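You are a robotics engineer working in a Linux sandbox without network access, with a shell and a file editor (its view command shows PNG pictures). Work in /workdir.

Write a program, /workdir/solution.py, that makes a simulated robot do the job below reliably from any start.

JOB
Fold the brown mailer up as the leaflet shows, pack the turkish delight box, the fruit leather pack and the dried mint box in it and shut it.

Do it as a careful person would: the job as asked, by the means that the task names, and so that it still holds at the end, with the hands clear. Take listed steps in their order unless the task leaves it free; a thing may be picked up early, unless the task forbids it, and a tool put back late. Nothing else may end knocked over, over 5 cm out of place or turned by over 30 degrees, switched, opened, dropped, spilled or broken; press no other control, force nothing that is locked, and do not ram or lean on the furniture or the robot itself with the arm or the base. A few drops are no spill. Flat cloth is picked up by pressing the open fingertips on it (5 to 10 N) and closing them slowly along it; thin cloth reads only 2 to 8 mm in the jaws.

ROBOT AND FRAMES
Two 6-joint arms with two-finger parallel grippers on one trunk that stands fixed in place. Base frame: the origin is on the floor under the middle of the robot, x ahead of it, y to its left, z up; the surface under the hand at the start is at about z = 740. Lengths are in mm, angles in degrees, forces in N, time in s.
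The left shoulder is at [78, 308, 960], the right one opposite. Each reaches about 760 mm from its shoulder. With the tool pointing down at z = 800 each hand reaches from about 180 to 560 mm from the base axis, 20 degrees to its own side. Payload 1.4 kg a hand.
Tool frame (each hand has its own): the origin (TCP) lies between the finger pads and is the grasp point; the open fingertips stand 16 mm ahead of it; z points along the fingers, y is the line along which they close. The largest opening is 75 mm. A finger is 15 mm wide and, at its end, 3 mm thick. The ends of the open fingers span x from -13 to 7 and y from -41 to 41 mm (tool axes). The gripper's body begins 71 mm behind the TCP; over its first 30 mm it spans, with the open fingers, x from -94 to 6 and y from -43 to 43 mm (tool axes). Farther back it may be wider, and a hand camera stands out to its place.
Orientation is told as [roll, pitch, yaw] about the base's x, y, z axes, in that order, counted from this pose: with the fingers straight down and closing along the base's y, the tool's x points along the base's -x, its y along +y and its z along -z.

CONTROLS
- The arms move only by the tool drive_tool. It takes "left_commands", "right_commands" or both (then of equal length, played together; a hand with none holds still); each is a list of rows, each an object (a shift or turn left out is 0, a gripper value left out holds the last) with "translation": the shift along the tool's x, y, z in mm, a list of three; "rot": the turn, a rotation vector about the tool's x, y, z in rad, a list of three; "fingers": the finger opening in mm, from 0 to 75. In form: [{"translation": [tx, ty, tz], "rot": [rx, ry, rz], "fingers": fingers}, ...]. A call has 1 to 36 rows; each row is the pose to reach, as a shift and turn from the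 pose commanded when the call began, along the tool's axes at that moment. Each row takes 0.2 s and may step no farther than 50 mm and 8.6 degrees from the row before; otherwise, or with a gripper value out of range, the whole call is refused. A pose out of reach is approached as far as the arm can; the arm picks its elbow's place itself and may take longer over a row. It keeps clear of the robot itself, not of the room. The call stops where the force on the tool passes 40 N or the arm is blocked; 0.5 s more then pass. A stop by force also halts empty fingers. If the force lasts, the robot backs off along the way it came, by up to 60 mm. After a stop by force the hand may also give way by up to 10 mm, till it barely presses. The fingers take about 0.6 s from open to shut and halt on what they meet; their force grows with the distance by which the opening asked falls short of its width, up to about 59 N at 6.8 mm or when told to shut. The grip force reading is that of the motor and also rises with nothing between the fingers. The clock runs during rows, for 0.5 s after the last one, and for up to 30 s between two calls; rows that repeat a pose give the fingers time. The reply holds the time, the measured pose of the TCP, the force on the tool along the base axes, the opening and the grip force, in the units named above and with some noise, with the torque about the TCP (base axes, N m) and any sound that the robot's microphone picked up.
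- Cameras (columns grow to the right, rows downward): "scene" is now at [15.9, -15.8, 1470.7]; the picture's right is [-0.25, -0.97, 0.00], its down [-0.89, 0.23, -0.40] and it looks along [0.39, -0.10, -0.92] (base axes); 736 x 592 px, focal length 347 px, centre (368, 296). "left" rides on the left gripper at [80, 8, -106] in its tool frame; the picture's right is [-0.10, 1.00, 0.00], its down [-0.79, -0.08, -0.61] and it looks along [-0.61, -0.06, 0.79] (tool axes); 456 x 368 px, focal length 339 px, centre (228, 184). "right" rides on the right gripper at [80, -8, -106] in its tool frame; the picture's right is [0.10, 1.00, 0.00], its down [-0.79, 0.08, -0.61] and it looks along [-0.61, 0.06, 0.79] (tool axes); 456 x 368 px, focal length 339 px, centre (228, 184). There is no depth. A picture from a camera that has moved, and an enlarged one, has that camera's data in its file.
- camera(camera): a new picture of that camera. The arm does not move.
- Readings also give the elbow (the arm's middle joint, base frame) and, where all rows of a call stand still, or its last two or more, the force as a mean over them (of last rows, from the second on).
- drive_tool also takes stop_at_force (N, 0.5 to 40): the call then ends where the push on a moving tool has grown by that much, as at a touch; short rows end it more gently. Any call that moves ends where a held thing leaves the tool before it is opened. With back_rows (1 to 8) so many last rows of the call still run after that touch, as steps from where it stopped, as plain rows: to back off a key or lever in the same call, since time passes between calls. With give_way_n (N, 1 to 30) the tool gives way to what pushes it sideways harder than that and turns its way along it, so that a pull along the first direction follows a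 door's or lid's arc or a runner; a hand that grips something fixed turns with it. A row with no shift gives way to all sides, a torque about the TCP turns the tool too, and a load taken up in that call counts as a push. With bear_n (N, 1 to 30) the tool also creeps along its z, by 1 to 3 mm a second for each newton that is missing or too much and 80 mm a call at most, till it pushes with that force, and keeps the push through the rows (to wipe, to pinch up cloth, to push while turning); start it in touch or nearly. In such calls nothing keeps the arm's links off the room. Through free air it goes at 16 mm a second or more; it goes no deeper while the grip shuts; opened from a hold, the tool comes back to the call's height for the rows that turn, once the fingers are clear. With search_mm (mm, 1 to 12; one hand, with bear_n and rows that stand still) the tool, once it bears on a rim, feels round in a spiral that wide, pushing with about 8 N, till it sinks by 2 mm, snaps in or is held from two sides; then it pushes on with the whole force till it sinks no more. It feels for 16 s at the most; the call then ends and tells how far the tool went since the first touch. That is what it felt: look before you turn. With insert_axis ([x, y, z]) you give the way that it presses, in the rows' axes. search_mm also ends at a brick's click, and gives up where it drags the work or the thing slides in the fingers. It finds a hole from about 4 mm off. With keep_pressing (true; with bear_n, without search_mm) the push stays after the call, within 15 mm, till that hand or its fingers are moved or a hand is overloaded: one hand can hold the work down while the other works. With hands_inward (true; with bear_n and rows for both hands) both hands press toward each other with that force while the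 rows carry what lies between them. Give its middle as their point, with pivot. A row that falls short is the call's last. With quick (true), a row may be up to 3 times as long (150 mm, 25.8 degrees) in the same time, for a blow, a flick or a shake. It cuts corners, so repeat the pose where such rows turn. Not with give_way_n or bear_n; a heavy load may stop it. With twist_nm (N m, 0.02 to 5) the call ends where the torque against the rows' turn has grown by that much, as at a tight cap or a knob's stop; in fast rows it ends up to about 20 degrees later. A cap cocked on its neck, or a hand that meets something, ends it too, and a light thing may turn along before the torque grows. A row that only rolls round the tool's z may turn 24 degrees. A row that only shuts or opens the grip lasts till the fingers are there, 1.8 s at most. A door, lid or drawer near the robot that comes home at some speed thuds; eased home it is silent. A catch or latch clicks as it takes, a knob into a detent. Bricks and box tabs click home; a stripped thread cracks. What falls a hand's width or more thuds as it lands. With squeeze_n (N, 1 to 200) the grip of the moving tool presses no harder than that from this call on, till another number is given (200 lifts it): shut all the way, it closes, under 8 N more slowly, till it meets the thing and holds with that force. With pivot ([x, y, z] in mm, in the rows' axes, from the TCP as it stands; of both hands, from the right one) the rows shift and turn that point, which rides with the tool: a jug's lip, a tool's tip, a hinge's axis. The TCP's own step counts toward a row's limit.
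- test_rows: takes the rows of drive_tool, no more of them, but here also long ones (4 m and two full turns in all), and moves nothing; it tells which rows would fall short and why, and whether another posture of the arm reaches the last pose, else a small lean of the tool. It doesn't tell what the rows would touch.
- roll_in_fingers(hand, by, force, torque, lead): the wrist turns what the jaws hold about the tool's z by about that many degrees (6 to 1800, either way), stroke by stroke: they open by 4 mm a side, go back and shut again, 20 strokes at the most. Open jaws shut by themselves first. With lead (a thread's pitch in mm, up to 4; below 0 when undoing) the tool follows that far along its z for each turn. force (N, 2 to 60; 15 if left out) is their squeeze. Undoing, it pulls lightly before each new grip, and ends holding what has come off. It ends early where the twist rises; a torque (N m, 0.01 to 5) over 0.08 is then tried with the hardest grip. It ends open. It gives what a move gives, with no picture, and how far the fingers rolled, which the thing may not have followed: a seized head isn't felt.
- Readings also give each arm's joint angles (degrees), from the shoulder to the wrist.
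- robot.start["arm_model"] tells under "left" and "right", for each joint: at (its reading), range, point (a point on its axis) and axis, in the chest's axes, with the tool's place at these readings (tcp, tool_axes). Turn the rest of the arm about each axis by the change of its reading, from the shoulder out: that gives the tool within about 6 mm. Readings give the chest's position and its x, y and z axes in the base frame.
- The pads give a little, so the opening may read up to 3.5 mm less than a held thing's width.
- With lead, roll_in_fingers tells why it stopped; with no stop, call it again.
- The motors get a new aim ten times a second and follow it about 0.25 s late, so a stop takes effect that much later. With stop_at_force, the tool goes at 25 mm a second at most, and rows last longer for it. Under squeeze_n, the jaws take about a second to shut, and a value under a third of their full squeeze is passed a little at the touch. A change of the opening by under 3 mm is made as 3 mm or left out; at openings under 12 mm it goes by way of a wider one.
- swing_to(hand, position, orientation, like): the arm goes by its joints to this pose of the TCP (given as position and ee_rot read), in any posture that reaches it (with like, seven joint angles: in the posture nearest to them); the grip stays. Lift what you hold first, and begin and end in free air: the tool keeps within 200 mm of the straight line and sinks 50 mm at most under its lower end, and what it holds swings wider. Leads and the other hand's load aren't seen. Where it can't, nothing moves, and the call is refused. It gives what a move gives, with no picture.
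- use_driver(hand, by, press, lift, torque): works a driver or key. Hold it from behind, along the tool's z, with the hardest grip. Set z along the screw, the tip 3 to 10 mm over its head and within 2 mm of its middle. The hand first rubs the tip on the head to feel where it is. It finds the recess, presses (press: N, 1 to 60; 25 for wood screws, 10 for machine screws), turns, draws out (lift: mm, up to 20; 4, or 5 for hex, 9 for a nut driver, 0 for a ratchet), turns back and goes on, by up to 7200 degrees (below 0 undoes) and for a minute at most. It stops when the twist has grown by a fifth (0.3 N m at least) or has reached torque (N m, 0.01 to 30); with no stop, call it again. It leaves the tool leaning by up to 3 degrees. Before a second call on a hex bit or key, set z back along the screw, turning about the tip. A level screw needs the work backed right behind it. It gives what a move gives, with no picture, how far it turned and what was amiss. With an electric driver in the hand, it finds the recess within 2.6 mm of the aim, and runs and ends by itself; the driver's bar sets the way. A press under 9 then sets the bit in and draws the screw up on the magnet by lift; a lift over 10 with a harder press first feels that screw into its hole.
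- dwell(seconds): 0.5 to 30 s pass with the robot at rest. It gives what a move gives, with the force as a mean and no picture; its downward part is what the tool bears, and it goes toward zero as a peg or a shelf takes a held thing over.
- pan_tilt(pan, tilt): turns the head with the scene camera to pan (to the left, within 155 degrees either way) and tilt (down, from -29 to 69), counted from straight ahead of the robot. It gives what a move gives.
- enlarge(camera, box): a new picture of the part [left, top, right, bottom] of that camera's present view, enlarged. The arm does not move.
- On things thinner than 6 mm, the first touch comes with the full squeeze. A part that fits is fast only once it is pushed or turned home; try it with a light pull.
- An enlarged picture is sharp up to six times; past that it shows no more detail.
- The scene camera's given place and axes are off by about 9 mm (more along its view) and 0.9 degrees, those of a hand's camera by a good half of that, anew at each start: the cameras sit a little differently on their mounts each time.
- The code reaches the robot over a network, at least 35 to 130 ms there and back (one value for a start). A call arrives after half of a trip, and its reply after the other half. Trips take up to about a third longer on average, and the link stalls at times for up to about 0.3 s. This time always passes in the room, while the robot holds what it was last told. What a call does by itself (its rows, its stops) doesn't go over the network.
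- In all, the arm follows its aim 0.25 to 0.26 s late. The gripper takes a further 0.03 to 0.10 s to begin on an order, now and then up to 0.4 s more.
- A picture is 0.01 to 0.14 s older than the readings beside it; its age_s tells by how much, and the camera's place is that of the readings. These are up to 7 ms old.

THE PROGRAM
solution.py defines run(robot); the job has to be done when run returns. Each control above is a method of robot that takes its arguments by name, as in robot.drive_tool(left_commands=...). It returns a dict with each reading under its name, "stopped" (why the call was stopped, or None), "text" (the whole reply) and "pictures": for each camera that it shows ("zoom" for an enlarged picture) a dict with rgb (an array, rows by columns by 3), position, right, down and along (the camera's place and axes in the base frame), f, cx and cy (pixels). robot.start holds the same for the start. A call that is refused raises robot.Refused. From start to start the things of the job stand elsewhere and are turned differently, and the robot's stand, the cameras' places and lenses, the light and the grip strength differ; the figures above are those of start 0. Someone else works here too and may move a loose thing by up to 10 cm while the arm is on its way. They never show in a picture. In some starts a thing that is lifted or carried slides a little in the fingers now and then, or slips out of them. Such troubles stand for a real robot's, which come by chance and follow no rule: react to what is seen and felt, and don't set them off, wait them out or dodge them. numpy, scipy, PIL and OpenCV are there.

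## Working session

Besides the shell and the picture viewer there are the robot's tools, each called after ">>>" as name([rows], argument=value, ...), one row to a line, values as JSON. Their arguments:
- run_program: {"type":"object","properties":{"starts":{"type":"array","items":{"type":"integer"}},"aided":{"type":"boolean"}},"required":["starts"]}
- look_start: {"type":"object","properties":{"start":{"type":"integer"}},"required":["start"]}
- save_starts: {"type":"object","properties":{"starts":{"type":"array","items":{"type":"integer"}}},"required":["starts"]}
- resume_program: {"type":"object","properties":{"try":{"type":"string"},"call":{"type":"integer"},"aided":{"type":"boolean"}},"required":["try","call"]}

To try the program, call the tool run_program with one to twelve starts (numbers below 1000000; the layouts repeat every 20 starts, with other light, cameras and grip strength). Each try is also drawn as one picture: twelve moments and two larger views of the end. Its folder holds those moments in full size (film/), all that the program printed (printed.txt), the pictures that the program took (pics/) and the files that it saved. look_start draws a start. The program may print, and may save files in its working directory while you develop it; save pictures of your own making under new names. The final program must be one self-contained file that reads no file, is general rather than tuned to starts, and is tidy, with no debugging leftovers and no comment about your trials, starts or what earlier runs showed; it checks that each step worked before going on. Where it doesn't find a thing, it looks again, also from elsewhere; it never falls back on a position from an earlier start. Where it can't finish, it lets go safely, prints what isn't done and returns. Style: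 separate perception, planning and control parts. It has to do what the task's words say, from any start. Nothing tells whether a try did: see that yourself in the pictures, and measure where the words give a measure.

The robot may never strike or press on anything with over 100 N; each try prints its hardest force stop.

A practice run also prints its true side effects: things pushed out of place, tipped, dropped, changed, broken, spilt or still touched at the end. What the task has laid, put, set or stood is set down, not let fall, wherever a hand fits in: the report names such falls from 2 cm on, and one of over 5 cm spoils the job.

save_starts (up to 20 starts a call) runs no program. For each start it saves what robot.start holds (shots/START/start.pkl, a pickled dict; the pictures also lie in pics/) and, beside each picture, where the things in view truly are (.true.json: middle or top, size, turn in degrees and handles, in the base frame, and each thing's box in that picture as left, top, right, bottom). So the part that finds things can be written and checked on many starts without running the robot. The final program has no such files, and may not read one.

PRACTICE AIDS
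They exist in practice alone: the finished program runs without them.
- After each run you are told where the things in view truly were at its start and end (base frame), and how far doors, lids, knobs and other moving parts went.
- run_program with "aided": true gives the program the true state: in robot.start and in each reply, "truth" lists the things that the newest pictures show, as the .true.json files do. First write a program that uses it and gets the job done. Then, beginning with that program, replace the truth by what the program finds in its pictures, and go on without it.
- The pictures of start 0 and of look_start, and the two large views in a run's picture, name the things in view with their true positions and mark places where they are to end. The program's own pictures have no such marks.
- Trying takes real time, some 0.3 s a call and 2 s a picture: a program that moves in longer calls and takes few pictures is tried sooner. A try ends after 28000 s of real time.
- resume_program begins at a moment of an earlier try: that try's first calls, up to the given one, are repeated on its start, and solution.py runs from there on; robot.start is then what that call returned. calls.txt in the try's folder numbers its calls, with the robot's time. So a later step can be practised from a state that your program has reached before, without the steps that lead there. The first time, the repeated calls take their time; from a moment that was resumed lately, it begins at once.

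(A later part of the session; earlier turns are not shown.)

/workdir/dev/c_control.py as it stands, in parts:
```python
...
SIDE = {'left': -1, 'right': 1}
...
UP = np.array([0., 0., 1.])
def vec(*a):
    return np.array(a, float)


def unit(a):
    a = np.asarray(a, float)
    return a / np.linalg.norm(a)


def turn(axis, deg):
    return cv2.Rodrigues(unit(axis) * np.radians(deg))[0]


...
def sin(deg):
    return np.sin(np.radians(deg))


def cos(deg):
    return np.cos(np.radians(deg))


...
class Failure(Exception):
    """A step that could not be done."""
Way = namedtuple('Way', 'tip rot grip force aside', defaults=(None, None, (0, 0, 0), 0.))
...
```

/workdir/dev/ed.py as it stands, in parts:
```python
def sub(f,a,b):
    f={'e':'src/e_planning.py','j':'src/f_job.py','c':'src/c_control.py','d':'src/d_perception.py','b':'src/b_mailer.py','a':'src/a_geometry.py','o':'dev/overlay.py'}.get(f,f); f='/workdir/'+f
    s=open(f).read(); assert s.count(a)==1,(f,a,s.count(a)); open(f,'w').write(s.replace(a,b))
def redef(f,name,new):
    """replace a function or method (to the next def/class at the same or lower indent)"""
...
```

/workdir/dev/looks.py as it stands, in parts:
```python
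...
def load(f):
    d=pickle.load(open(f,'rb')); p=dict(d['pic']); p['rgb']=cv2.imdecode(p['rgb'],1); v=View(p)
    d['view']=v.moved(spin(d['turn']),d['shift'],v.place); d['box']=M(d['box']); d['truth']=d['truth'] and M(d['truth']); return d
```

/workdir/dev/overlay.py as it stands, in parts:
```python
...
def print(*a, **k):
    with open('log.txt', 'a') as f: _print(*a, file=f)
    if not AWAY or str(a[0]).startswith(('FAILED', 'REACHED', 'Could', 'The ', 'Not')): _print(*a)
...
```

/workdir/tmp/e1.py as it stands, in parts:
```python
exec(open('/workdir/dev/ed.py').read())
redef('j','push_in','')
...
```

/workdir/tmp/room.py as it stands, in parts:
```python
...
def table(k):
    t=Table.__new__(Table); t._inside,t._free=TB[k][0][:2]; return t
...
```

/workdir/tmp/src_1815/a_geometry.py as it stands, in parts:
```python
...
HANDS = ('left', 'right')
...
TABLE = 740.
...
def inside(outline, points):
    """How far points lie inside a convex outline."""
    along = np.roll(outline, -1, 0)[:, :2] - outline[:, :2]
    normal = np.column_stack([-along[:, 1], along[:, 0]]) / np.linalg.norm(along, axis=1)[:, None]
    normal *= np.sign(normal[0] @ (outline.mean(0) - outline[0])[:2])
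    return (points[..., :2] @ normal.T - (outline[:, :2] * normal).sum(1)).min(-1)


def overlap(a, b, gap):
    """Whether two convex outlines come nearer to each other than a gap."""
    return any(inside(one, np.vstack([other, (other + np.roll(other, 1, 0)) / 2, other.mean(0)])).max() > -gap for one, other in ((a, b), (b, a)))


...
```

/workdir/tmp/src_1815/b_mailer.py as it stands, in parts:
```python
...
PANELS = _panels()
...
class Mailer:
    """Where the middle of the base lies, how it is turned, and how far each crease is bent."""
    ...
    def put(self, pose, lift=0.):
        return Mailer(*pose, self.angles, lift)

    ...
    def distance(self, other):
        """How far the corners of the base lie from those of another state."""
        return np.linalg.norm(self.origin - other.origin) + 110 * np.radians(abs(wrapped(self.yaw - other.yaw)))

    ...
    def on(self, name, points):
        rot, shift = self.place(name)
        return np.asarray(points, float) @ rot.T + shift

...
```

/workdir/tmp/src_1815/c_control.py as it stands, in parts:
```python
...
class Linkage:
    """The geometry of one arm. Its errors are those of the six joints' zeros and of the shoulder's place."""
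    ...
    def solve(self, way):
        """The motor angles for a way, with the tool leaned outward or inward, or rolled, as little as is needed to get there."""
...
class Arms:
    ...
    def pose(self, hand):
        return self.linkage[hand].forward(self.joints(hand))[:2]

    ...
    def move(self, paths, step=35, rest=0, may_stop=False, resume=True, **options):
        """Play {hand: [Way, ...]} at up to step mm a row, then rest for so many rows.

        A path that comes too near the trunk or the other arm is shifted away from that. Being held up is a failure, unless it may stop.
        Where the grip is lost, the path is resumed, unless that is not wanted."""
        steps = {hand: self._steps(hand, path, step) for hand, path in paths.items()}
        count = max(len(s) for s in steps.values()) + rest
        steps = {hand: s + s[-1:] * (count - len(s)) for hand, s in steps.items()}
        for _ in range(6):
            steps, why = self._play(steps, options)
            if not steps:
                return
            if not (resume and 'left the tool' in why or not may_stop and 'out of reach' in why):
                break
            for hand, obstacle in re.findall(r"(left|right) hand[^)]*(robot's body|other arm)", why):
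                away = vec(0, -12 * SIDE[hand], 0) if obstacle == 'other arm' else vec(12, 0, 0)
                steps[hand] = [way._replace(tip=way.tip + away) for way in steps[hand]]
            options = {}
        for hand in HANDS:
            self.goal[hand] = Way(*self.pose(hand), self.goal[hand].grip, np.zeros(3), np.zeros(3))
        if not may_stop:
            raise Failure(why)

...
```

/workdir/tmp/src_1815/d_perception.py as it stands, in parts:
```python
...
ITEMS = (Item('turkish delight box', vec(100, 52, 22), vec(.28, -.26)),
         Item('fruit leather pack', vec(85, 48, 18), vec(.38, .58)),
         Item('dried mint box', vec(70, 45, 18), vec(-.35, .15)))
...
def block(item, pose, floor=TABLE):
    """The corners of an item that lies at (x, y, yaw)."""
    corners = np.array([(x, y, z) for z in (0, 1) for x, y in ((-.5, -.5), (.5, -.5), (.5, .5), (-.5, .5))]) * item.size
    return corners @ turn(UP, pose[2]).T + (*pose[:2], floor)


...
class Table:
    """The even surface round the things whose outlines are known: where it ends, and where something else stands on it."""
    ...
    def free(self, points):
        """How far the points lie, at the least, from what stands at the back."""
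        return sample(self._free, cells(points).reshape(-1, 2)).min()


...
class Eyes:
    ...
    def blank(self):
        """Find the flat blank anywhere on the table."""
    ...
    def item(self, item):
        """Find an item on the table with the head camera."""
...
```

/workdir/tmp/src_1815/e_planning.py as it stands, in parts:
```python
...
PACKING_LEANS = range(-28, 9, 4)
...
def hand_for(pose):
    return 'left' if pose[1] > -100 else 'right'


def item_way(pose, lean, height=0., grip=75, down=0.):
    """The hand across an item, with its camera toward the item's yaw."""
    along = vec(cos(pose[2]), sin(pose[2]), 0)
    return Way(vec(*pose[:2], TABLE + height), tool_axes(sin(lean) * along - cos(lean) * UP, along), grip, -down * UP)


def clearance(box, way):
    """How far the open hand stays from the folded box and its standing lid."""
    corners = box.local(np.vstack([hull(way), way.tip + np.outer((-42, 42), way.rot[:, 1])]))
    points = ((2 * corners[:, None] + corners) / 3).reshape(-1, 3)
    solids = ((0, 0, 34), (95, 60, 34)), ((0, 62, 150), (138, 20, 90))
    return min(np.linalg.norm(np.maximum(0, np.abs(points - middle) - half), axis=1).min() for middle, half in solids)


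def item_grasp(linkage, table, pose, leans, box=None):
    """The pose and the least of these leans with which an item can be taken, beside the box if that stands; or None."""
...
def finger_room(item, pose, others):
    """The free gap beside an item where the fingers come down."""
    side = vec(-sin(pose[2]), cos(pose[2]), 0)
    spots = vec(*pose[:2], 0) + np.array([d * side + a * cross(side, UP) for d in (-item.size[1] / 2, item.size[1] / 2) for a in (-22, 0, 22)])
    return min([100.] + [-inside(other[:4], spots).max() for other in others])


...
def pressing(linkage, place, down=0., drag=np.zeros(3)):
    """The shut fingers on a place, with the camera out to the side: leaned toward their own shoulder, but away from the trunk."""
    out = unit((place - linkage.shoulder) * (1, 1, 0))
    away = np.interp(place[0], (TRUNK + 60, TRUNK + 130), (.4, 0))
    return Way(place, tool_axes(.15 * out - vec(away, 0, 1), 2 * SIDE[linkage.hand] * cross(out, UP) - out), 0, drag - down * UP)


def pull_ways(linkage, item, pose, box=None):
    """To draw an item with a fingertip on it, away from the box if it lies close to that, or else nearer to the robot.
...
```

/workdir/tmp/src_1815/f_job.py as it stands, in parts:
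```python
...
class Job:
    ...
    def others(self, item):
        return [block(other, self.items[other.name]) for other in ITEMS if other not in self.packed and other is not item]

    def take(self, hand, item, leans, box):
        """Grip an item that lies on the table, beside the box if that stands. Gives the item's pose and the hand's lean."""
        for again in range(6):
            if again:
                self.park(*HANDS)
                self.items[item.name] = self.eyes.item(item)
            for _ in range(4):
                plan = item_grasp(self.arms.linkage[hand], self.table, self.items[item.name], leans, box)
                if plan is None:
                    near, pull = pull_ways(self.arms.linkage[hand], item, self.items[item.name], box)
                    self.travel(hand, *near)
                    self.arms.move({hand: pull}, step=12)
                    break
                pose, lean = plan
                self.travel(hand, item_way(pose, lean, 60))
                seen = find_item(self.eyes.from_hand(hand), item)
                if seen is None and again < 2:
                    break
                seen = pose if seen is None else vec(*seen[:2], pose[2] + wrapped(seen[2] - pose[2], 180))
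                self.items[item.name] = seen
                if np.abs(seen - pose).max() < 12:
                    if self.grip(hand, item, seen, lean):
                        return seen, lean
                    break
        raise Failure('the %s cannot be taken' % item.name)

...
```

View /workdir/tmp/a.png

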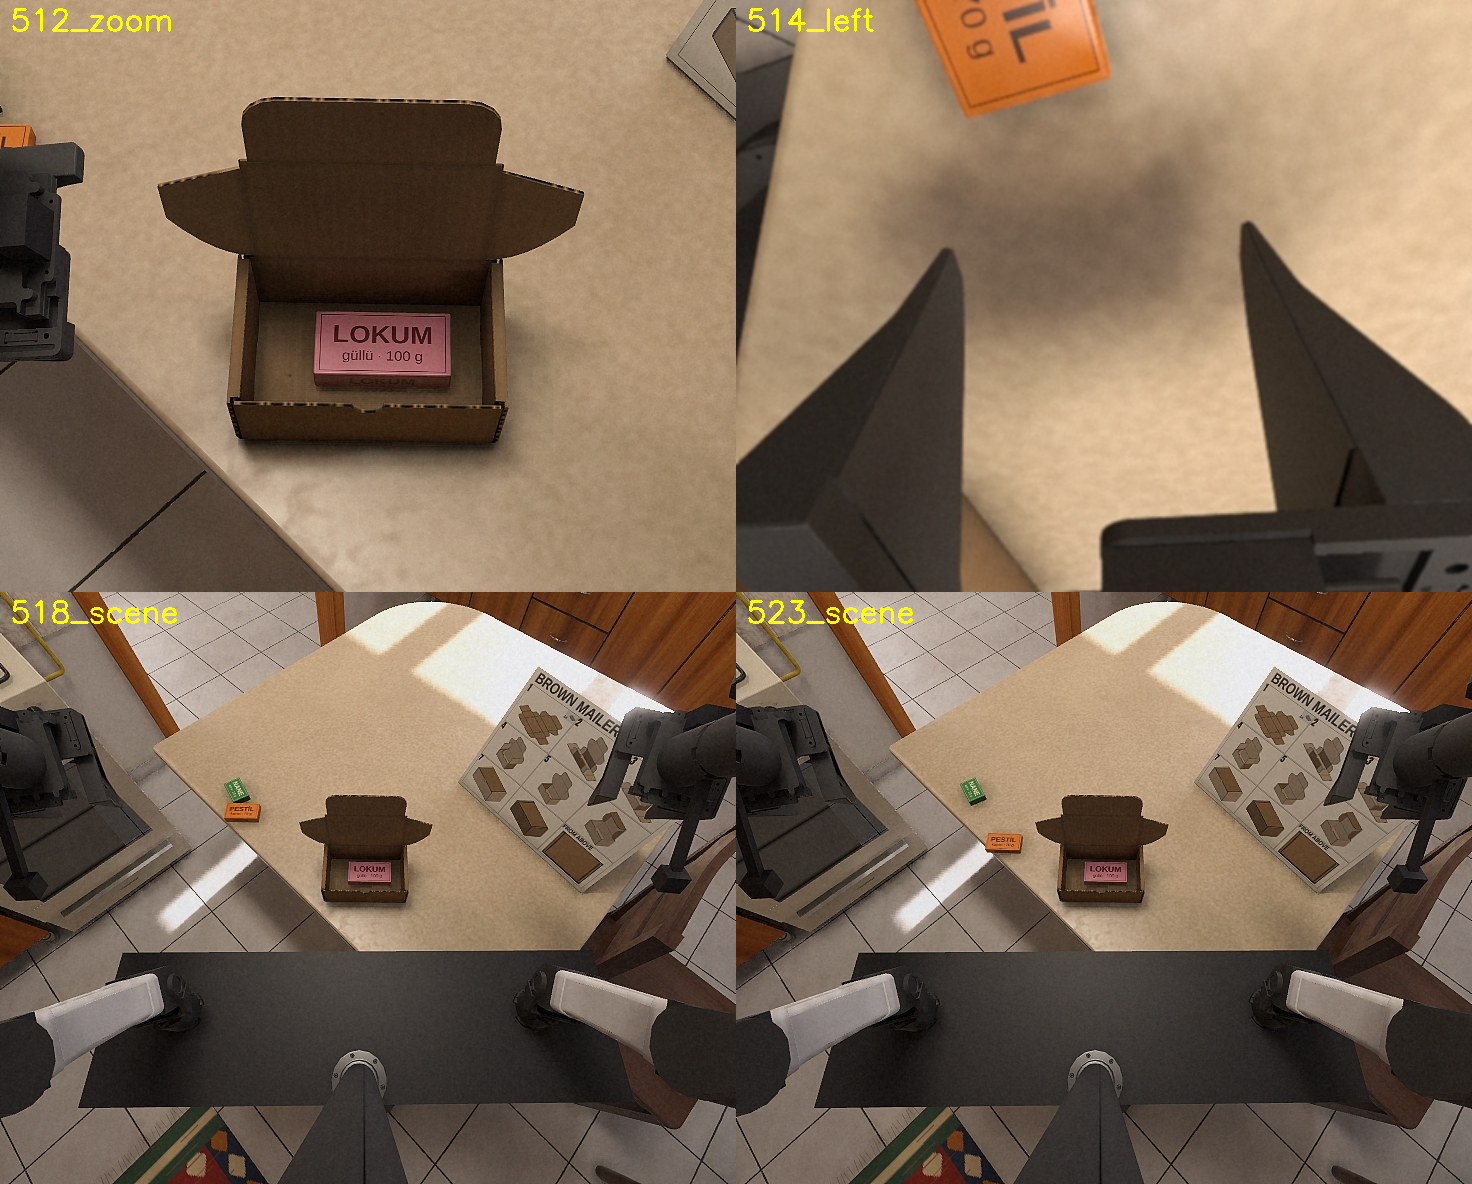

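```bash
cd /workdir && sed -n '1,22p' runs/140_start214/log.txt | cut -c1-200; echo; sed -n '1,4p;30,52p' runs/140_start212/log.txt | cut -c1-220; echo; sed -n '50,64p' runs/140_start204/log.txt | cut -c1-200; sed -n '/^def reachable/,/^def work_places/p' src/e_planning.py; sed -n '/^def drag_plan/,/^def sighting/p' src/e_planning.py; grep -n "def overlap" -A10 src/*.py | cut -d- -f3-
```

```text
0 find the things t=0
  head [-0.1 -0.   0. ] [0.  0.  0.6] frame [5.5 3.3 0.2] [ 286.5  -48.7 -115.8]
  places [362. 150. -90.] [320. -40. -92.] [364.   0. -90.] [385.   0. -90.] [487.1 291.3 175. ] [489.  109.1   1. ] [219.2 186.2  61. ]
1 put the things aside t=12
   SHORT 21 grip:1630<take:1622 left  row 2 (row 2: the arm would meet the robot's body; short by 9.0 mm and 1.0 degrees)
   SHORT 24 grip:1632<take:1622 left  row 1 (row 1: the arm would meet the robot's body; short by 12.0 mm and 1.0 degrees)
2 slide the blank within reach t=119
  [84] slide_blank:1771 [ 286.5  -48.7 -115.8] t0 err [ 0.1  0.  -0.1] 
  [95] slide_blank:1771 [367.1 106.5 -93.8] t0 err [-0.3 -1.1 -0.4] 
  [106] slide_blank:1771 [378.  133.5 -95.8] t0 err [-0.3 -0.7  0.1] 
  [117] slide_blank:1771 [380.  147.5 -94.8] t0 err [-0.6 -1.2 -0.4] 
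  [128] slide_blank:1771 [381.  149.5 -94.8] t0 err [-0.6 -1.2 -0.4] 
  [139] slide_blank:1771 [380.  151.5 -94.8] t0 err [ 0.2 -1.5  0.5] 
Could not slide the blank within reach: the blank does not follow the fingers.
  [152] slide_blank:1771 [381.  152.5 -94.8] t0 err [ 0.1 -1.4 -0.4] 
  [163] slide_blank:1771 [380.  150.5 -94.8] t0 err [-0.6 -1.2  0.3] 
  [174] slide_blank:1771 [378.  150.5 -95.8] t0 err [ 0.  -0.9  0.1] 
  [185] slide_blank:1771 [379.  151.5 -95.8] t0 err [ 0.3 -0.9 -0.1] 
3 match the hands to the camera t=426
  head [ 0. -0.  0.] [0.  0.  0.8] frame [5.  3.8 0. ] [370.  150.8 -93. ]
  [240] calibrate:1792 [370.  150.8 -93. ] t0 err [0. 0. 0.] 
   left 9 [ 0.2 -0.3  0.5 -1.3  2.1 -0.4] [-0.6 -1.7  2.6] [0.  0.3 0.1]

0 find the things t=0
  head [ 0.5 -0.3  0. ] [ 0.   0.  -6.6] frame [9.9 5.7 0.3] [ 246.9 -232.3 -111.7]
  places [362. 150. -90.] [340.  90. -90.] [364.   0. -90.] [385.   0. -90.] [379.3 131.9 160. ] [452.5  11.8  46. ] [505.5 170.   42. ]
1 put the things aside t=11
  [269] unhold:1551<hold:1529 [323.1  91.3 -88.3] t0 F=87 err [ 0.1  0.5 -0. ] F-1
  [271] pinch:1504<hold:1530 [323.1  91.3 -88.3] t0 err [ 0.1  0.6 -0. ] 
  [273] hold:1532<fold_front_ear:1885 [323.1  91.3 -87.3] t0 err [ 0.3  0.7 -1. ] 
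  [275] hold:1536<fold_front_ear:1885 [343.1  88.6 -89.3] t0 err [ 0.2  0.1 -0.2] 
  [283] fold_front_ear:1892 [344.2  86.6 -89.3] t0 rfe=81 err [ 0.1  1.5 -0.3] rfe-2
8 fold the right back ear t=666
  [297] fold_back_ear:1904 [336.   96.5 -87.3] t0 rbe=70? err [-0.2  0.8 -0.9] rbe+0
9 crease the right side t=697
   STOP 302 scoop_in_air:1586<crease_side:1913 stopped in row 6 (right hand): the held thing left the tool; the commanded pose is now the measured one
Could not crease the right side: the right hand has missed the card.
  [316]  [337.1  90.5 -88.3] t0 row=-11? riw=0 BAD [-0.   0.5 -0.5] row+0 riw+30
  [318] pinch:1504<hold:1530 [337.1  90.5 -88.3] t0 row=1 err [ 0.   0.4 -0.5] 
  [320] hold:1532<crease_side:1910 [337.1  90.5 -88.3] t0 row=1 err [ 0.6  0.7 -0.3] 
   STOP 325 scoop_in_air:1589<crease_side:1913 stopped in row 8 (left hand): the force on the tool passed its limit at 40 N (the readings are from after the 
Could not crease the right side: stopped in row 8 (left hand): the force on the tool passed its limit at 40 N (the readings are from after the stop); the commanded pose is now the measured one.
  [338]  [340.1  94.5 -86.3] t0 row=-3? riw=20 err [0.7 0.5 0.1] row+0 riw+3
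  [340] pinch:1504<hold:1530 [340.1  94.5 -86.3] t0 err [0.6 0.6 0.1] 
  [342] hold:1532<crease_side:1910 [341.1  94.5 -85.3] t0 err [ 0.1  0.8 -0.8] 
  [355] crease_side:1929 [338.1  92.5 -85.3] t0 row=49 riw=26 BAD [ 1.4  0.3 -0.3] row-5 riw+12
10 raise the back wall and lock the right side t=883
  [359] unhold:1551<raise_back_wall:1936 [338.1  92.5 -85.3] t0 F=87 err [ 0.7  0.5 -0.6] F-1
  [361] pin:1558<raise_back_wall:1937 [338.1  92.5 -85.3] t0 err [ 0.8  0.5 -0.6] 
  [374] tow:1576<raise_back_wall:1946 [344.6  50.6 -97.3] t0 lbe=103 err [-1.5 -1.1 -0.1] 

  [379] lock_side:2008 [367.7  -5.2 -91.3] t0 lid=-1 tuck=3? low=43? liw=40 rwt=80 riw=99 err [ 1.4  2.8 -0. ] lid+0 tuck+0 low+0
   STOP 384 press_home:1964<roll_side:1984 stopped in row 2 (left hand): the held thing left the tool; the commanded pose is now the measured one
   STOP 393 press_home:1964<roll_side:1984 stopped in row 5 (left hand): the held thing left the tool; the commanded pose is now the measured one
  [402] lock_side:2008 [367.7  -4.2 -91.3] t1 lid=-1 tuck=3? low=53? rwt=80 riw=99 err [1.5 2.2 0.1] lid+1 tuck+0 low+0
   STOP 404 roll_side:1979<lock_side:2010 stopped in row 13 (left hand): the held thing left the tool; the commanded pose is now the measured one
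  [414] lock_side:2008 [383.6 -15.3 -94.3] t1 lid=-0 tuck=2? lbe=86 low=48? rwt=80 riw=99 err [-0.9  1.3  0.3] lid+2 tuck+0 low+0
   STOP 416 roll_side:1979<lock_side:2010 stopped in row 14 (left hand): the held thing left the tool; the commanded pose is now the measured one
   STOP 420 roll_side:1980<lock_side:2010 stopped in row 17 (left hand): the held thing left the tool; the commanded pose is now the measured one
   STOP 425 press_home:1964<roll_side:1984 stopped in row 7 (left hand): the held thing left the tool; the commanded pose is now the measured one
   STOP 430 press_home:1964<roll_side:1984 stopped in row 4 (left hand): the held thing left the tool; the commanded pose is now the measured one
   STOP 435 press_home:1964<roll_side:1984 stopped in row 5 (left hand): the held thing left the tool; the commanded pose is now the measured one
   STOP 440 press_home:1969<roll_side:1984 stopped in row 7 (left hand): the held thing left the tool; the commanded pose is now the measured one
    445 heard: click, click
  [453] lock_side:2022 [384.6 -12.3 -94.3] t2 lid=-1 tuck=1? low=97? liw=97 rwt=80 riw=99 err [2.4 1.7 0.6] lid+3 tuck+0 low+0
13 pack the turkish delight box t=1020
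def reachable(linkage, table, way, margin=6):
    points = hull(way)
    return linkage.margin(way.tip, way.rot) > margin and points[:, 0].min() > TRUNK + 36 and table.free(points) > 5


def without(poses, item):
    return {name: pose for name, pose in poses.items() if name != item.name}


def hand_for(pose):
    return 'left' if pose[1] > -100 else 'right'


def item_way(pose, lean, height=0., grip=75, down=0.):
    """The hand across an item, with its camera toward the item's yaw."""
    along = vec(cos(pose[2]), sin(pose[2]), 0)
    return Way(vec(*pose[:2], TABLE + height), tool_axes(sin(lean) * along - cos(lean) * UP, along), grip, -down * UP)


def clearance(box, way):
    """How far the open hand stays from the folded box and its standing lid."""
    corners = box.local(np.vstack([hull(way), way.tip + np.outer((-42, 42), way.rot[:, 1])]))
    points = ((2 * corners[:, None] + corners) / 3).reshape(-1, 3)
    solids = ((0, 0, 34), (95, 60, 34)), ((0, 62, 150), (138, 20, 90))
    return min(np.linalg.norm(np.maximum(0, np.abs(points - middle) - half), axis=1).min() for middle, half in solids)


def item_grasp(linkage, table, pose, leans, box=None):
    """The pose and the least of these leans with which an item can be taken, beside the box if that stands; or None."""
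    def is_free(way):
        return reachable(linkage, table, way) and (box is None or clearance(box, way) > 32)
    options = [(vec(*pose[:2], pose[2] + flip), lean) for flip in (0, 180) for lean in leans]
    options = [(abs(lean) - .2 * min(30, linkage.margin(*item_way(turned, lean)[:2])), turned, lean) for turned, lean in options
               if all(is_free(item_way(turned, lean, height)) for height in (0, 70))]
    return min(options, key=lambda option: option[0])[1:] if options else None


def finger_room(item, pose, others):
    """The free gap beside an item where the fingers come down."""
    side = vec(-sin(pose[2]), cos(pose[2]), 0)
    spots = vec(*pose[:2], 0) + np.array([d * side + a * cross(side, UP) for d in (-item.size[1] / 2, item.size[1] / 2) for a in (-22, 0, 22)])
    return min([100.] + [-inside(other[:4], spots).max() for other in others])


def resting_places(linkage, table, busy, others, item):
    """For each lean of the hand, a free place for an item out of the way of the folding, from which it is easy to take again.

    others gives the poses of the other items by name. Those that are packed before this one keep room for the fingers."""
    s, options, places = SIDE[linkage.hand], [], {}
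    blocks = [block(other, others[other.name]) for other in ITEMS if other.name in others]
    earlier = [other for other in itertools.takewhile(lambda other: other is not item, ITEMS) if other.name in others]
    for x, y, yaw in itertools.product(range(240, 700, 15), range(150, 540, 15), range(-90, 270, 30)):
        pose = vec(x, -s * y, -s * yaw)
        corners = block(item, pose)
        clear, edge = sample(busy, cells(corners)).min(), min(table.inside(corners) - 10, table.free(corners))
        if clear > 12 and edge > 5:
            options.append((min(clear, 55) + min(edge, 35) - .03 * np.hypot(x - 400, y - 380) - .02 * abs(yaw - 90), pose, corners))
    for spare, (_, pose, corners) in itertools.product((40, 18), sorted(options, key=lambda option: -option[0])):
        leans = [lean for lean in LEANS if lean not in places and all(reachable(linkage, table, item_way(pose, lean, height), 8) for height in (0, 70))]
        if (leans and not any(overlap(corners[:4], other[:4], spare / 3) for other in blocks) and finger_room(item, pose, blocks) > spare
                and all(finger_room(other, others[other.name], [corners]) > spare for other in earlier)
                and item_grasp(linkage, table, pose, PACKING_LEANS)):
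            places.update(dict.fromkeys(leans, pose))
    return places


def next_aside(linkages, table, busy, items, in_the_way):
    """Which item to put aside next, and its places: the one with the fewest, else the nearest, else one that makes room by moving."""
    def places_for(item, poses):
        return resting_places(linkages[hand_for(items[item.name])], table, busy, without(poses, item), item)

    def rank(option):
        item, places = option
        others = [block(other, items[other.name]) for other in ITEMS if other is not item]
        return 30 * len(places) + items[item.name][0] - 10 * min(25, finger_room(item, items[item.name], others))
    options, stuck = [(item, places_for(item, items)) for item in in_the_way], in_the_way[0]
    making_room = ((item, places_for(item, {**items, stuck.name: wanted})) for item in ITEMS if item is not stuck
                   for wanted in list(places_for(stuck, without(items, item)).values())[::4])
    for item, places in itertools.chain(sorted(options, key=rank), making_room):
        if places:
            return item, places
    raise Failure('there is no room to put the %s aside' % stuck.name)


def pressing(linkage, place, down=0., drag=np.zeros(3)):
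    """The shut fingers on a place, with the camera out to the side: leaned toward their own shoulder, but away from the trunk."""
    out = unit((place - linkage.shoulder) * (1, 1, 0))
    away = np.interp(place[0], (TRUNK + 60, TRUNK + 130), (.4, 0))
    return Way(place, tool_axes(.15 * out - vec(away, 0, 1), 2 * SIDE[linkage.hand] * cross(out, UP) - out), 0, drag - down * UP)


def pull_ways(linkage, item, pose, box=None):
    """To draw an item with a fingertip on it, away from the box if it lies close to that, or else nearer to the robot.

    Gives the ways to come near and to pull."""
    s, top = SIDE[linkage.hand], vec(*pose[:2], TABLE + item.size[2])
    finger, pull = pressing(linkage, top), unit((vec(380, -150 * s, 0) - top) * (1, 1, 0))
    if box is not None and clearance(box, finger) < 70:
        finger, pull = Way(top, turn(box.axes[:, 0], 25) @ item_way((0, 0, -90 * s), -28).rot, 0), vec(0, -s, 0)

    def way(distance, height, down=0., drag=0.):
        return finger._replace(tip=top + distance * pull + height * UP, force=drag * pull - down * UP)
    return [way(120, 70), way(10, 40)], [way(0, 0), way(0, 0, 4), *[way(distance, 0, 4, 1.5) for distance in (40, 80, 120)], way(120, 70)]


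def packing_way(box, hand, lean, place, grip=0, back=12):
    """The hand closing along v, and leaned back from the lid."""
    return box.way(place, turn(box.axes[:, 0], back) @ item_way((0, 0, box.yaw + 90 - 90 * SIDE[hand]), lean).rot, grip)


def drag_route(table, box, goal):
    """The states through which the blank slides to its goal, straight or round a corner, keeping off what stands there."""
    routes = [box.towards(goal, 8)] + [box.towards(via, 6) + via.towards(goal, 4) for via in (
        goal.put((x, *goal.pose[1:])) for x in (min(box.pose[0], goal.pose[0]), goal.pose[0] - 50))]
    return max(routes, key=lambda route: min(25, *[room_for(table, state) for state in route[1:]]))


def drag_plan(linkages, table, box, goal):
    """Where the hands press on the blank to slide it toward its goal, and the states that they lead it through.

    Both hands go as far along the route as they can. If they cannot, the nearer one shifts the blank without turning it."""
    def awkwardness(hand, place):
        way = pressing(linkages[hand], place)
        try:
            rot = linkages[hand].forward(linkages[hand].solve(way))[1]
        except Failure:
            return np.inf
        return np.linalg.norm(spin_of(rot.T @ way.rot)) + 1000 * (table.inside(place) < 25) + max(0, TRUNK + 70 - hull(way)[:, 0].min())

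    def cost(hand, spot, states):
        return max(awkwardness(hand, state.at(*spot)) for state in states[::2] + states[-1:])
    spots = [(u, 0, CARD) for u in (-190, -125, -50, 50, 125, 190)] + [(u, v, CARD) for u in (-60, 60) for v in (90, 180)]
    route = drag_route(table, box, goal)
    for share in (1, 2, 4):
        states = [box] + route[:len(route) // share]
        costs = {(hand, spot): cost(hand, spot, states) for hand in HANDS for spot in spots}
        pairs = [(costs['left', a] + costs['right', b] + .05 * np.linalg.norm(vec(*a) + b - (0, 100, 0)), {'left': a, 'right': b})
                 for a in spots for b in spots if min((state.at(*a) - state.at(*b))[1] for state in states) > 225]
        if pairs and min(pair[0] for pair in pairs) < 60:
            return min(pairs, key=lambda pair: pair[0])[1], states[1:]
    hand, route = 'right' if box.origin[1] < 0 else 'left', box.towards(box.put((*goal.pose[:2], box.yaw)), 8)[:4]
    return {hand: min(spots, key=lambda spot: cost(hand, spot, [box] + route) + .1 * np.hypot(spot[0], spot[1] - 60))}, route


def sighting_ways(linkage, table, box, count=9):
    """Poses from which a hand's camera sees the flat blank, as unlike in their joint angles as can be."""
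    s, options = SIDE[linkage.hand], []
    for tilt, heading, roll in itertools.product((5, 25, 45, 62), range(0, 360, 30), range(0, 360, 30)):
        rot = tool_axes((sin(tilt) * cos(heading), sin(tilt) * sin(heading), -cos(tilt)), (cos(roll), sin(roll), 0))
        sight = rot @ vec(-.61, .06 * s, .79)
        for distance in (270, 330, 390) if sight[2] < -.7 else ():
            way = Way(box.at(s * 20, 40, 0) - distance * sight - rot @ vec(80, -8 * s, -122), rot, 75)
            points = hull(way)
            if points[:, 2].min() > TABLE + 60 and points[:, 0].min() > TRUNK + 45 and table.free(points) > 40 and reachable(linkage, table, way, 10):
                options.append((linkage.inverse(way.tip, rot) * (2, 2, 1.5, 1, 1, .5), way))
                break
    if not options:
        raise Failure('the %s hand finds no place to look at the mailer from' % linkage.hand)
    chosen = [min(options, key=lambda option: np.linalg.norm(option[0] - np.mean([o[0] for o in options], 0)))]
    while len(chosen) < count:
        chosen.append(max(options, key=lambda option: min(np.linalg.norm(option[0] - c[0]) for c in chosen)))
    tour = [chosen.pop(0)]
    while chosen:
        tour.append(chosen.pop(int(np.argmin([np.linalg.norm(c[0] - tour[-1][0]) for c in chosen]))))
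    return [way for _, way in tour]
def drag_plan(linkages, table, box, goal):
    """Where the hands press on the blank to slide it toward its goal, and the states that they lead it through.

    Both hands go as far along the route as they can. If they cannot, the nearer one shifts the blank without turning it."""
    def awkwardness(hand, place):
        way = pressing(linkages[hand], place)
        try:
            rot = linkages[hand].forward(linkages[hand].solve(way))[1]
        except Failure:
            return np.inf
        return np.linalg.norm(spin_of(rot.T @ way.rot)) + 1000 * (table.inside(place) < 25) + max(0, TRUNK + 70 - hull(way)[:, 0].min())

    def cost(hand, spot, states):
        return max(awkwardness(hand, state.at(*spot)) for state in states[::2] + states[-1:])
    spots = [(u, 0, CARD) for u in (-190, -125, -50, 50, 125, 190)] + [(u, v, CARD) for u in (-60, 60) for v in (90, 180)]
    route = drag_route(table, box, goal)
    for share in (1, 2, 4):
        states = [box] + route[:len(route) // share]
        costs = {(hand, spot): cost(hand, spot, states) for hand in HANDS for spot in spots}
        pairs = [(costs['left', a] + costs['right', b] + .05 * np.linalg.norm(vec(*a) + b - (0, 100, 0)), {'left': a, 'right': b})
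                 for a in spots for b in spots if min((state.at(*a) - state.at(*b))[1] for state in states) > 225]
        if pairs and min(pair[0] for pair in pairs) < 60:
            return min(pairs, key=lambda pair: pair[0])[1], states[1:]
    hand, route = 'right' if box.origin[1] < 0 else 'left', box.towards(box.put((*goal.pose[:2], box.yaw)), 8)[:4]
    return {hand: min(spots, key=lambda spot: cost(hand, spot, [box] + route) + .1 * np.hypot(spot[0], spot[1] - 60))}, route


def sighting_ways(linkage, table, box, count=9):
src/a_geometry.py:84:def overlap(a, b, gap):
    """Whether two convex outlines come nearer to each other than a gap."""
    return any(inside(one, np.vstack([other, (other + np.roll(other, 1, 0)) / 2, other.mean(0)])).max() > -gap for one, other in ((a, b), (b, a)))


Way = namedtuple('Way', 'tip rot grip force point', defaults=(None, None, (0, 0, 0), (0, 0, 0)))
Way.__doc__ = 'A pose of the tip, the opening, and the force that a point of the tool (counted from the tip) shall exert.'
```

```bash
cd /workdir && python3 - <<'EOF'
exec(open('dev/ed.py').read())
redef('e','pull_ways','''def pull_ways(linkage, table, item, pose, others, leans, box=None):
    """To draw an item with a fingertip on it to where it can be taken, keeping off the table's edge and the other things.

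    Gives the ways to come near and to pull."""
    s, top, edge = SIDE[linkage.hand], vec(*pose[:2], TABLE + item.size[2]), min(20, table.inside(block(item, pose)) - 3)
    finger = pressing(linkage, top)
    if box is not None and clearance(box, finger) < 70:
        finger = Way(top, turn(box.axes[:, 0], 25) @ item_way((0, 0, -90 * s), -28).rot, 0)

    def way(shift, height=0., force=np.zeros(3)):
        return finger._replace(tip=top + shift + height * UP, force=force)

    def is_free(shift):
        corners = block(item, pose + shift)
        return (table.inside(corners) > edge and table.free(corners) > min(10, table.free(block(item, pose)) - 3)
                and (box is None or clearance(box, way(shift)) > min(30, clearance(box, finger) - 3)))

    def merit(pull):
        route = [block(item, pose + share * pull) for share in (.4, .7, 1)]
        takes = sum(bool(item_grasp(linkage, table, pose + share * pull + twist * UP, leans, box)) for share, twist in ((.7, 0), (1, -15), (1, 15)))
        bumps = sum(overlap(corners[:4], other[:4], 0) for corners in route for other in others)
        return (100 * takes - 60 * bumps + min(40, table.inside(route[-1])) + min(25, finger_room(item, pose + pull, others))
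                - .5 * np.linalg.norm(pull) - .4 * np.linalg.norm((top + pull)[:2] - (380, -200 * s)))
    pulls = [distance * vec(cos(heading), sin(heading), 0) for distance in (40, 70, 100, 130, 160) for heading in range(0, 360, 15)]
    pull = max((pull for pull in pulls if all(is_free(share * pull) for share in (.4, .8, 1.1))), key=merit, default=None)
    if pull is None:
        raise Failure('there is no room to take the %s' % item.name)
    drag = [way(share * pull, 0, 1.5 * unit(pull) - 4 * UP) for share in (1 / 3, 2 / 3, 1)]
    return [way(pull, 70), way(10 * unit(pull), 40)], [way(0 * UP), way(0 * UP, 0, -4 * UP), *drag, way(pull, 70)]
''')
sub('j',"pull_ways(self.arms.linkage[hand], item, self.items[item.name], box)","pull_ways(self.arms.linkage[hand], self.table, item, self.items[item.name], self.others(item), leans, box)")
sub('j',"""        for _ in range(6):
            self.box = self.box.put(self.eyes.blank().pose)
            if self.box.distance(goal) < tolerance:""","""        for tries in range(6):
            self.box = self.box.put(self.eyes.blank().pose)
            if self.box.distance(goal) < tolerance + 2 * tries:""")
EOF
sed -n '/^class Linkage/,/^class Arms/p' src/c_control.py; cat dev/load.py; ls runs/1[34]*/table.pkl | wc -l
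```

```text
class Linkage:
    """The geometry of one arm. Its errors are those of the six joints' zeros and of the shoulder's place."""

    def __init__(self, hand, errors=np.zeros(9)):
        self.hand, self.zero = hand, errors[:6]
        self.shoulder = vec(60, -300 * SIDE[hand], 960) + errors[6:9]

    def inverse(self, tip, rot):
        """The motor angles for a pose, or None out of reach."""
        s, z = SIDE[self.hand], rot[:, 2]
        wrist = tip + rot @ WRIST - self.shoulder
        swing = np.degrees(np.arctan2(wrist[1], wrist[0]))
        out, across = vec(cos(swing), sin(swing), 0), vec(-sin(swing), cos(swing), 0)
        link = unit(z - (z @ across) * across)
        joint = wrist - WRIST_LINK * link
        r, h = joint @ out - 20, joint[2]
        d = np.hypot(r, h)
        if not UPPER_ARM - FOREARM < d < UPPER_ARM + FOREARM:
            return None
        lift = 90 - np.degrees(np.arctan2(h, r) + np.arccos((UPPER_ARM ** 2 + d * d - FOREARM ** 2) / (2 * UPPER_ARM * d)))
        elbow = 180 + ELBOW_BEND - np.degrees(np.arccos((UPPER_ARM ** 2 + FOREARM ** 2 - d * d) / (2 * UPPER_ARM * FOREARM)))
        pitch = 180 - np.degrees(np.arctan2(link @ out, -link[2])) - lift - elbow
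        yaw = 90 - s * np.degrees(np.arctan2(z @ across, z @ link))
        x = cross(across, link)
        roll = s * np.degrees(np.arctan2(rot[:, 0] @ cross(z, x), rot[:, 0] @ x))
        return vec(s * swing, lift, elbow, pitch, yaw, roll) - self.zero

    def forward(self, angles, point=(0, 0, 0)):
        """The tip, the tool's orientation, and the Jacobian (m / rad) of a point of the tool."""
        s, q = SIDE[self.hand], angles + self.zero
        out, across = vec(cos(s * q[0]), sin(s * q[0]), 0), vec(-sin(s * q[0]), cos(s * q[0]), 0)

        def link(deg):
            return sin(deg) * out + cos(deg) * UP
        lift = self.shoulder + 20 * out
        elbow = lift + UPPER_ARM * link(q[1])
        pitch = elbow + FOREARM * link(q[1] + q[2] - ELBOW_BEND)
        last = link(q[1] + q[2] + q[3])
        wrist = pitch + WRIST_LINK * last
        z = cos(s * (90 - q[4])) * last + sin(s * (90 - q[4])) * across
        unrolled = cross(across, last)
        x = cos(s * q[5]) * unrolled + sin(s * q[5]) * cross(z, unrolled)
        rot = np.column_stack([x, cross(z, x), z])
        tip = wrist - rot @ WRIST
        axes = (self.shoulder, s * UP), (lift, across), (elbow, across), (pitch, across), (wrist, s * unrolled), (wrist, s * z)
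        return tip, rot, np.column_stack([cross(axis, tip + rot @ point - on) / 1000 for on, axis in axes])

    def margin(self, tip, rot):
        """How far the joints stay from their limits."""
        q = self.inverse(tip, rot)
        return -90. if q is None else min((q - JOINT_RANGE[:, 0]).min(), (JOINT_RANGE[:, 1] - q).min())

    def solve(self, way):
        """The motor angles for a way, with the tool leaned outward or inward, or rolled, as little as is needed to get there."""
        for angle, axis in itertools.product(sorted(np.arange(-30, 60, .5), key=abs), (cross(way.tip - self.shoulder, UP), way.rot[:, 2])):
            rot = turn(axis, angle) @ way.rot
            if self.margin(way.tip, rot) >= 3:
                return self.inverse(way.tip, rot)
        raise Failure('%s is out of reach of the %s hand' % (np.round(way.tip), self.hand))


class Arms:
import glob,pickle,json,sys,time
for _f in sorted(glob.glob('/workdir/src/*.py')): exec(compile(open(_f).read(),_f,'exec'))
np.set_printoptions(precision=1, suppress=True, linewidth=200)
def tile(ims,cols,size=None,name='/workdir/tmp/a.png'):
    size=size or ims[0].shape[1::-1]
    ims=[cv2.resize(np.ascontiguousarray(i).astype(np.uint8),size,interpolation=cv2.INTER_AREA) for i in ims]; ims+=[ims[0]*0]*(-len(ims)%cols)
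    cv2.imwrite(name,np.vstack([np.hstack(ims[i:i+cols]) for i in range(0,len(ims),cols)])[:,:,::-1])
def draw(view,box):
    im=view.rgb.astype(np.uint8).copy(); im[view.clear==0]//=2; o=Outline(view,box)
    for p,t,g in zip(o.pixels(view,box),o.on_table,o.groove): cv2.circle(im,(int(p[0]*8),int(p[1]*8)),10,(0,0,255) if g else (255,0,0) if t else (0,255,0),-1,cv2.LINE_AA,3)
    return im
def shot(k):
    return pickle.load(open(f'/workdir/shots/{k}/start.pkl','rb')),{t['name']:t for t in json.load(open(f'/workdir/shots/{k}/pics/000_scene.true.json'))['things']}
24
```

```bash
cd /workdir && cat > tmp/pull.py <<'EOF'
exec(open('/workdir/dev/load.py').read())
rng=np.random.default_rng(1); L={h:Linkage(h) for h in HANDS}
def tab(p):
    a,b,_,_=pickle.load(open(p+'/table.pkl','rb')); t=Table.__new__(Table); t._inside,t._free=a,b; return t
box=Mailer(380,0,-90)
def go(t,item,pose,others,box,leans):
    out=[]
    for n in range(4):
        h=hand_for(pose)
        if item_grasp(L[h],t,pose,leans,box): return n,out
        t0=time.time()
        try:
            near,pull=pull_ways(L[h],t,item,pose,others,leans,box)
            for w in near+pull: L[h].solve(w)
        except Failure as e: return -1,out+[str(e)]
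        d=(pull[-1].tip-pull[0].tip)*(1,1,0); pose=pose+.9*d; out.append((d[:2].round(),round(t.inside(block(item,pose))),f'{time.time()-t0:.1f}s'))
    return 9,out
t=tab('runs/140_start210')
for p in [(560,310,90),(470,240,90),(455,215,90),(580,300,80)]:
    print(p,round(t.inside(block(ITEMS[1],vec(*p)))),go(t,ITEMS[1],vec(*p),[block(ITEMS[2],vec(623,329,30))],box,PACKING_LEANS))
for s in (210,217,212,204):
    t=tab(f'runs/140_start{s}'); k=0; n=0
    while k<12:
        it=ITEMS[rng.integers(3)]; p=vec(rng.uniform(230,720),rng.uniform(130,560),rng.uniform(0,180)); c=block(it,p)
        if t.inside(c)<5 or t.free(c)<10 or overlap(c[:4],box.on('base',PANELS['base'].outline),10): continue
        n+=1; r=go(t,it,p,[],box,PACKING_LEANS)
        if r[0]: k+=1; print(s,p.round(),round(t.inside(c)),r)
    print('share',k/n)
EOF
timeout 550 python3 tmp/pull.py
```

```text
(560, 310, 90) 6 (1, [(array([-26., -97.]), 39, '0.5s')])
(470, 240, 90) 6 (1, [(array([-68., -18.]), 6, '0.6s')])
(455, 215, 90) 6 (1, [(array([-39.,  10.]), 6, '0.8s')])
(580, 300, 80) 19 (0, [])
210 [696. 192. 171.] 171 (1, [(array([-70.,   0.]), 127, '0.7s')])
210 [499. 142. 136.] 64 (1, [(array([35., 61.]), 48, '0.6s')])
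210 [452. 188.  73.] 6 (1, [(array([-97.,  26.]), 6, '0.7s')])
210 [705. 352.  21.] 79 (1, [(array([-87., -50.]), 56, '0.5s')])
210 [639. 251.  39.] 107 (1, [(array([-39., -10.]), 89, '0.6s')])
210 [519. 141. 121.] 74 (1, [(array([20., 35.]), 65, '0.7s')])
210 [436. 176. 114.] 6 (1, [(array([-49.,  49.]), 6, '0.9s')])
210 [488. 194. 174.] 28 (1, [(array([35., 20.]), 40, '0.2s')])
210 [589. 211.  71.] 96 (1, [(array([-40.,   0.]), 71, '0.6s')])
210 [238. 342. 175.] 6 (1, [(array([ 49., -49.]), 6, '0.9s')])
210 [673. 137.  55.] 214 (1, [(array([-113.,  113.]), 71, '0.6s')])
210 [720. 243. 153.] 145 (1, [(array([-97., -26.]), 100, '0.6s')])
share 0.375
217 [625. 401.  65.] 181 (1, [(array([-35., -20.]), 199, '1.0s')])
217 [603. 141.  80.] 286 (1, [(array([-50.,  87.]), 241, '0.6s')])
217 [464. 185.  40.] 130 (1, [(array([-61.,  35.]), 78, '0.6s')])
217 [652. 445. 108.] 145 (1, [(array([-113.,  -65.]), 204, '0.6s')])
217 [702. 362. 139.] 233 (1, [(array([-97., -26.]), 253, '0.7s')])
217 [696. 196.  92.] 386 (1, [(array([-130.,    0.]), 269, '0.6s')])
217 [371. 172. 133.] 39 (1, [(array([ 0., 40.]), 43, '0.3s')])
217 [240. 165.  39.] 6 (1, [(array([126.,  34.]), 19, '0.9s')])
217 [241. 485.  11.] 6 (1, [(array([139., -80.]), 37, '1.0s')])
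217 [702. 454.  61.] 132 (1, [(array([-139.,  -80.]), 200, '0.6s')])
217 [435. 165. 167.] 102 (1, [(array([-50.,  87.]), 61, '1.0s')])
217 [535. 180.  20.] 208 (1, [(array([-61.,  35.]), 158, '1.1s')])
share 0.46153846153846156
212 [246. 477. 142.] 56 (1, [(array([ 20., -35.]), 74, '1.1s')])
212 [242. 158. 174.] 62 (1, [(array([61., 35.]), 117, '0.5s')])
212 [694. 280. 136.] 315 (1, [(array([-97., -26.]), 338, '0.6s')])
212 [256. 221.  25.] 72 (1, [(array([ 39., -10.]), 107, '0.8s')])
212 [231. 287.  11.] 51 (1, [(array([ 61., -35.]), 105, '0.6s')])
212 [544. 150.  12.] 363 (1, [(array([-50.,  87.]), 318, '1.0s')])
212 [677. 352.  55.] 249 (1, [(array([-87., -50.]), 294, '0.7s')])
212 [474. 146. 150.] 284 (1, [(array([26., 97.]), 307, '1.1s')])
212 [440. 183. 174.] 260 (1, [(array([-49.,  49.]), 216, '1.9s')])
212 [628. 551.  36.] 52 (1, [(array([-20., -35.]), 83, '0.9s')])
212 [714. 305.  54.] 289 (1, [(array([-155.,  -41.]), 326, '1.1s')])
212 [694. 544. 116.] 57 (2, [(array([-139.,  -80.]), 129, '0.7s'), (array([-20., -35.]), 160, '2.6s')])
share 0.34285714285714286
204 [707. 203. 110.] 516 (1, [(array([-160.,    0.]), 372, '0.9s')])
204 [491. 198.  50.] 298 (1, [(array([-61.,  35.]), 243, '1.6s')])
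204 [511. 187. 129.] 318 (1, [(array([-10.,  39.]), 312, '1.5s')])
204 [702. 244. 129.] 512 (1, [(array([-100.,    0.]), 422, '1.1s')])
204 [702. 458. 128.] 513 (1, [(array([-155.,  -41.]), 374, '0.6s')])
204 [625. 247. 113.] 436 (1, [(array([-39., -10.]), 401, '0.8s')])
204 [623. 512. 163.] 449 (1, [(array([-28., -28.]), 420, '0.8s')])
204 [667. 310.  48.] 481 (1, [(array([-68., -18.]), 417, '0.6s')])
204 [662. 219. 101.] 484 (1, [(array([-100.,    0.]), 394, '0.5s')])
204 [611. 530. 157.] 429 (1, [(array([-28., -28.]), 402, '0.6s')])
204 [618. 420.  76.] 446 (1, [(array([-39., -10.]), 411, '0.8s')])
204 [243. 202. 135.] 36 (1, [(array([40.,  0.]), 72, '0.5s')])
share 0.41379310344827586
```

```bash
cd /workdir && grep -n "\.inside(" src/*.py | cut -c1-210; sed -n '/^def room_for/,/^def reachable/p' src/e_planning.py; grep -n "def distance_to" -A4 src/*.py;  grep -n "^def covered" -A8 src/*.py; grep -n "^def sample" -A8 src/*.py; grep -n "^GRID\|^CELL" src/*.py
```

```text
src/e_planning.py:200:            support = table.inside([box.at(u, front, 0) for u in (-70, 70)])
src/e_planning.py:201:            beside = table.inside(box.at(-300, 160, 0))
src/e_planning.py:269:        clear, edge = sample(busy, cells(corners)).min(), min(table.inside(corners) - 10, table.free(corners))
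src/e_planning.py:310:    s, top, edge = SIDE[linkage.hand], vec(*pose[:2], TABLE + item.size[2]), min(20, table.inside(block(item, pose)) - 3)
src/e_planning.py:320:        return (table.inside(corners) > edge and table.free(corners) > min(10, table.free(block(item, pose)) - 3)
src/e_planning.py:327:        return (100 * takes - 60 * bumps + min(40, table.inside(route[-1])) + min(25, finger_room(item, pose + pull, others))
src/e_planning.py:359:        return np.linalg.norm(spin_of(rot.T @ way.rot)) + 1000 * (table.inside(place) < 25) + max(0, TRUNK + 70 - hull(way)[:, 0].min())
def room_for(table, box):
    """How far the flat blank stays from what stands on the table."""
    return table.free(box.at(0, 0, 0) + RIM_POINT @ box.axes.T)


def work_places(table):
    """Where the mailer is to lie while its front wall, its ears, its sides and its lid are folded.

    It is flat for the first two, and has to leave room for the items beside it."""
    def best(poses, front, flat):
        def merit(box):
            support = table.inside([box.at(u, front, 0) for u in (-70, 70)])
            beside = table.inside(box.at(-300, 160, 0))
            return min(0, support - 15) + flat * (min(0, room_for(table, box) - 12) + min(0, beside - 40) / 2)
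        return max((Mailer(*pose) for pose in poses), key=merit)
    return Places(best(FRONT_POSES, -130, True), best(EAR_POSES, -57, True), best(SIDE_POSES, -57, False), Mailer(*LID_POSE))


def busy_area(table, blank, places):
    """For each cell of the table, how far it lies from where the blank and the hands that fold it will be."""
    swept = drag_route(table, blank, places.front) + drag_route(table, places.front, places.ears)
    beside = [[box.at(u, v, 0) for u in (-side, side) for v in (-150, far)]
              for box, side, far in ((places.ears, 270, 120), (places.sides, 270, 85), (places.lid, 215, 110))]
    return distance_to(covered([outline for box in swept for outline in footprint(box)] + beside))


def reachable(linkage, table, way, margin=6):
src/d_perception.py:34:def distance_to(area):
src/d_perception.py-35-    """For each cell of a map, how far it lies from the area."""
src/d_perception.py-36-    return cv2.distanceTransform((~area).astype(np.uint8), cv2.DIST_L2, 5) * CELL
src/d_perception.py-37-
src/d_perception.py-38-
src/d_perception.py:26:def covered(outlines):
src/d_perception.py-27-    """A map of the table in which these convex outlines are filled."""
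src/d_perception.py-28-    area = np.zeros(GRID.shape[:2], np.uint8)
src/d_perception.py-29-    for outline in outlines:
src/d_perception.py-30-        cv2.fillConvexPoly(area, cv2.convexHull(np.round(cells(outline)).astype(np.int32)), 1)
src/d_perception.py-31-    return area > 0
src/d_perception.py-32-
src/d_perception.py-33-
src/d_perception.py-34-def distance_to(area):
src/d_perception.py:39:def sample(image, pixels):
src/d_perception.py-40-    pixels = np.asarray(pixels, np.float32)
src/d_perception.py-41-    flat = pixels.reshape(-1, pixels.shape[-2], 2)
src/d_perception.py-42-    found = cv2.remap(image, flat, None, cv2.INTER_LINEAR, borderMode=cv2.BORDER_REPLICATE)
src/d_perception.py-43-    return found.reshape(pixels.shape[:-1] + image.shape[2:])
src/d_perception.py-44-
src/d_perception.py-45-
src/d_perception.py-46-class View:
src/d_perception.py-47-    """A picture and the camera that took it."""
src/d_perception.py:9:CELL = 4.
src/d_perception.py:10:GRID = np.stack(np.meshgrid(np.arange(60, 900, CELL), np.arange(-660, 660, CELL), indexing='ij'), -1)
```

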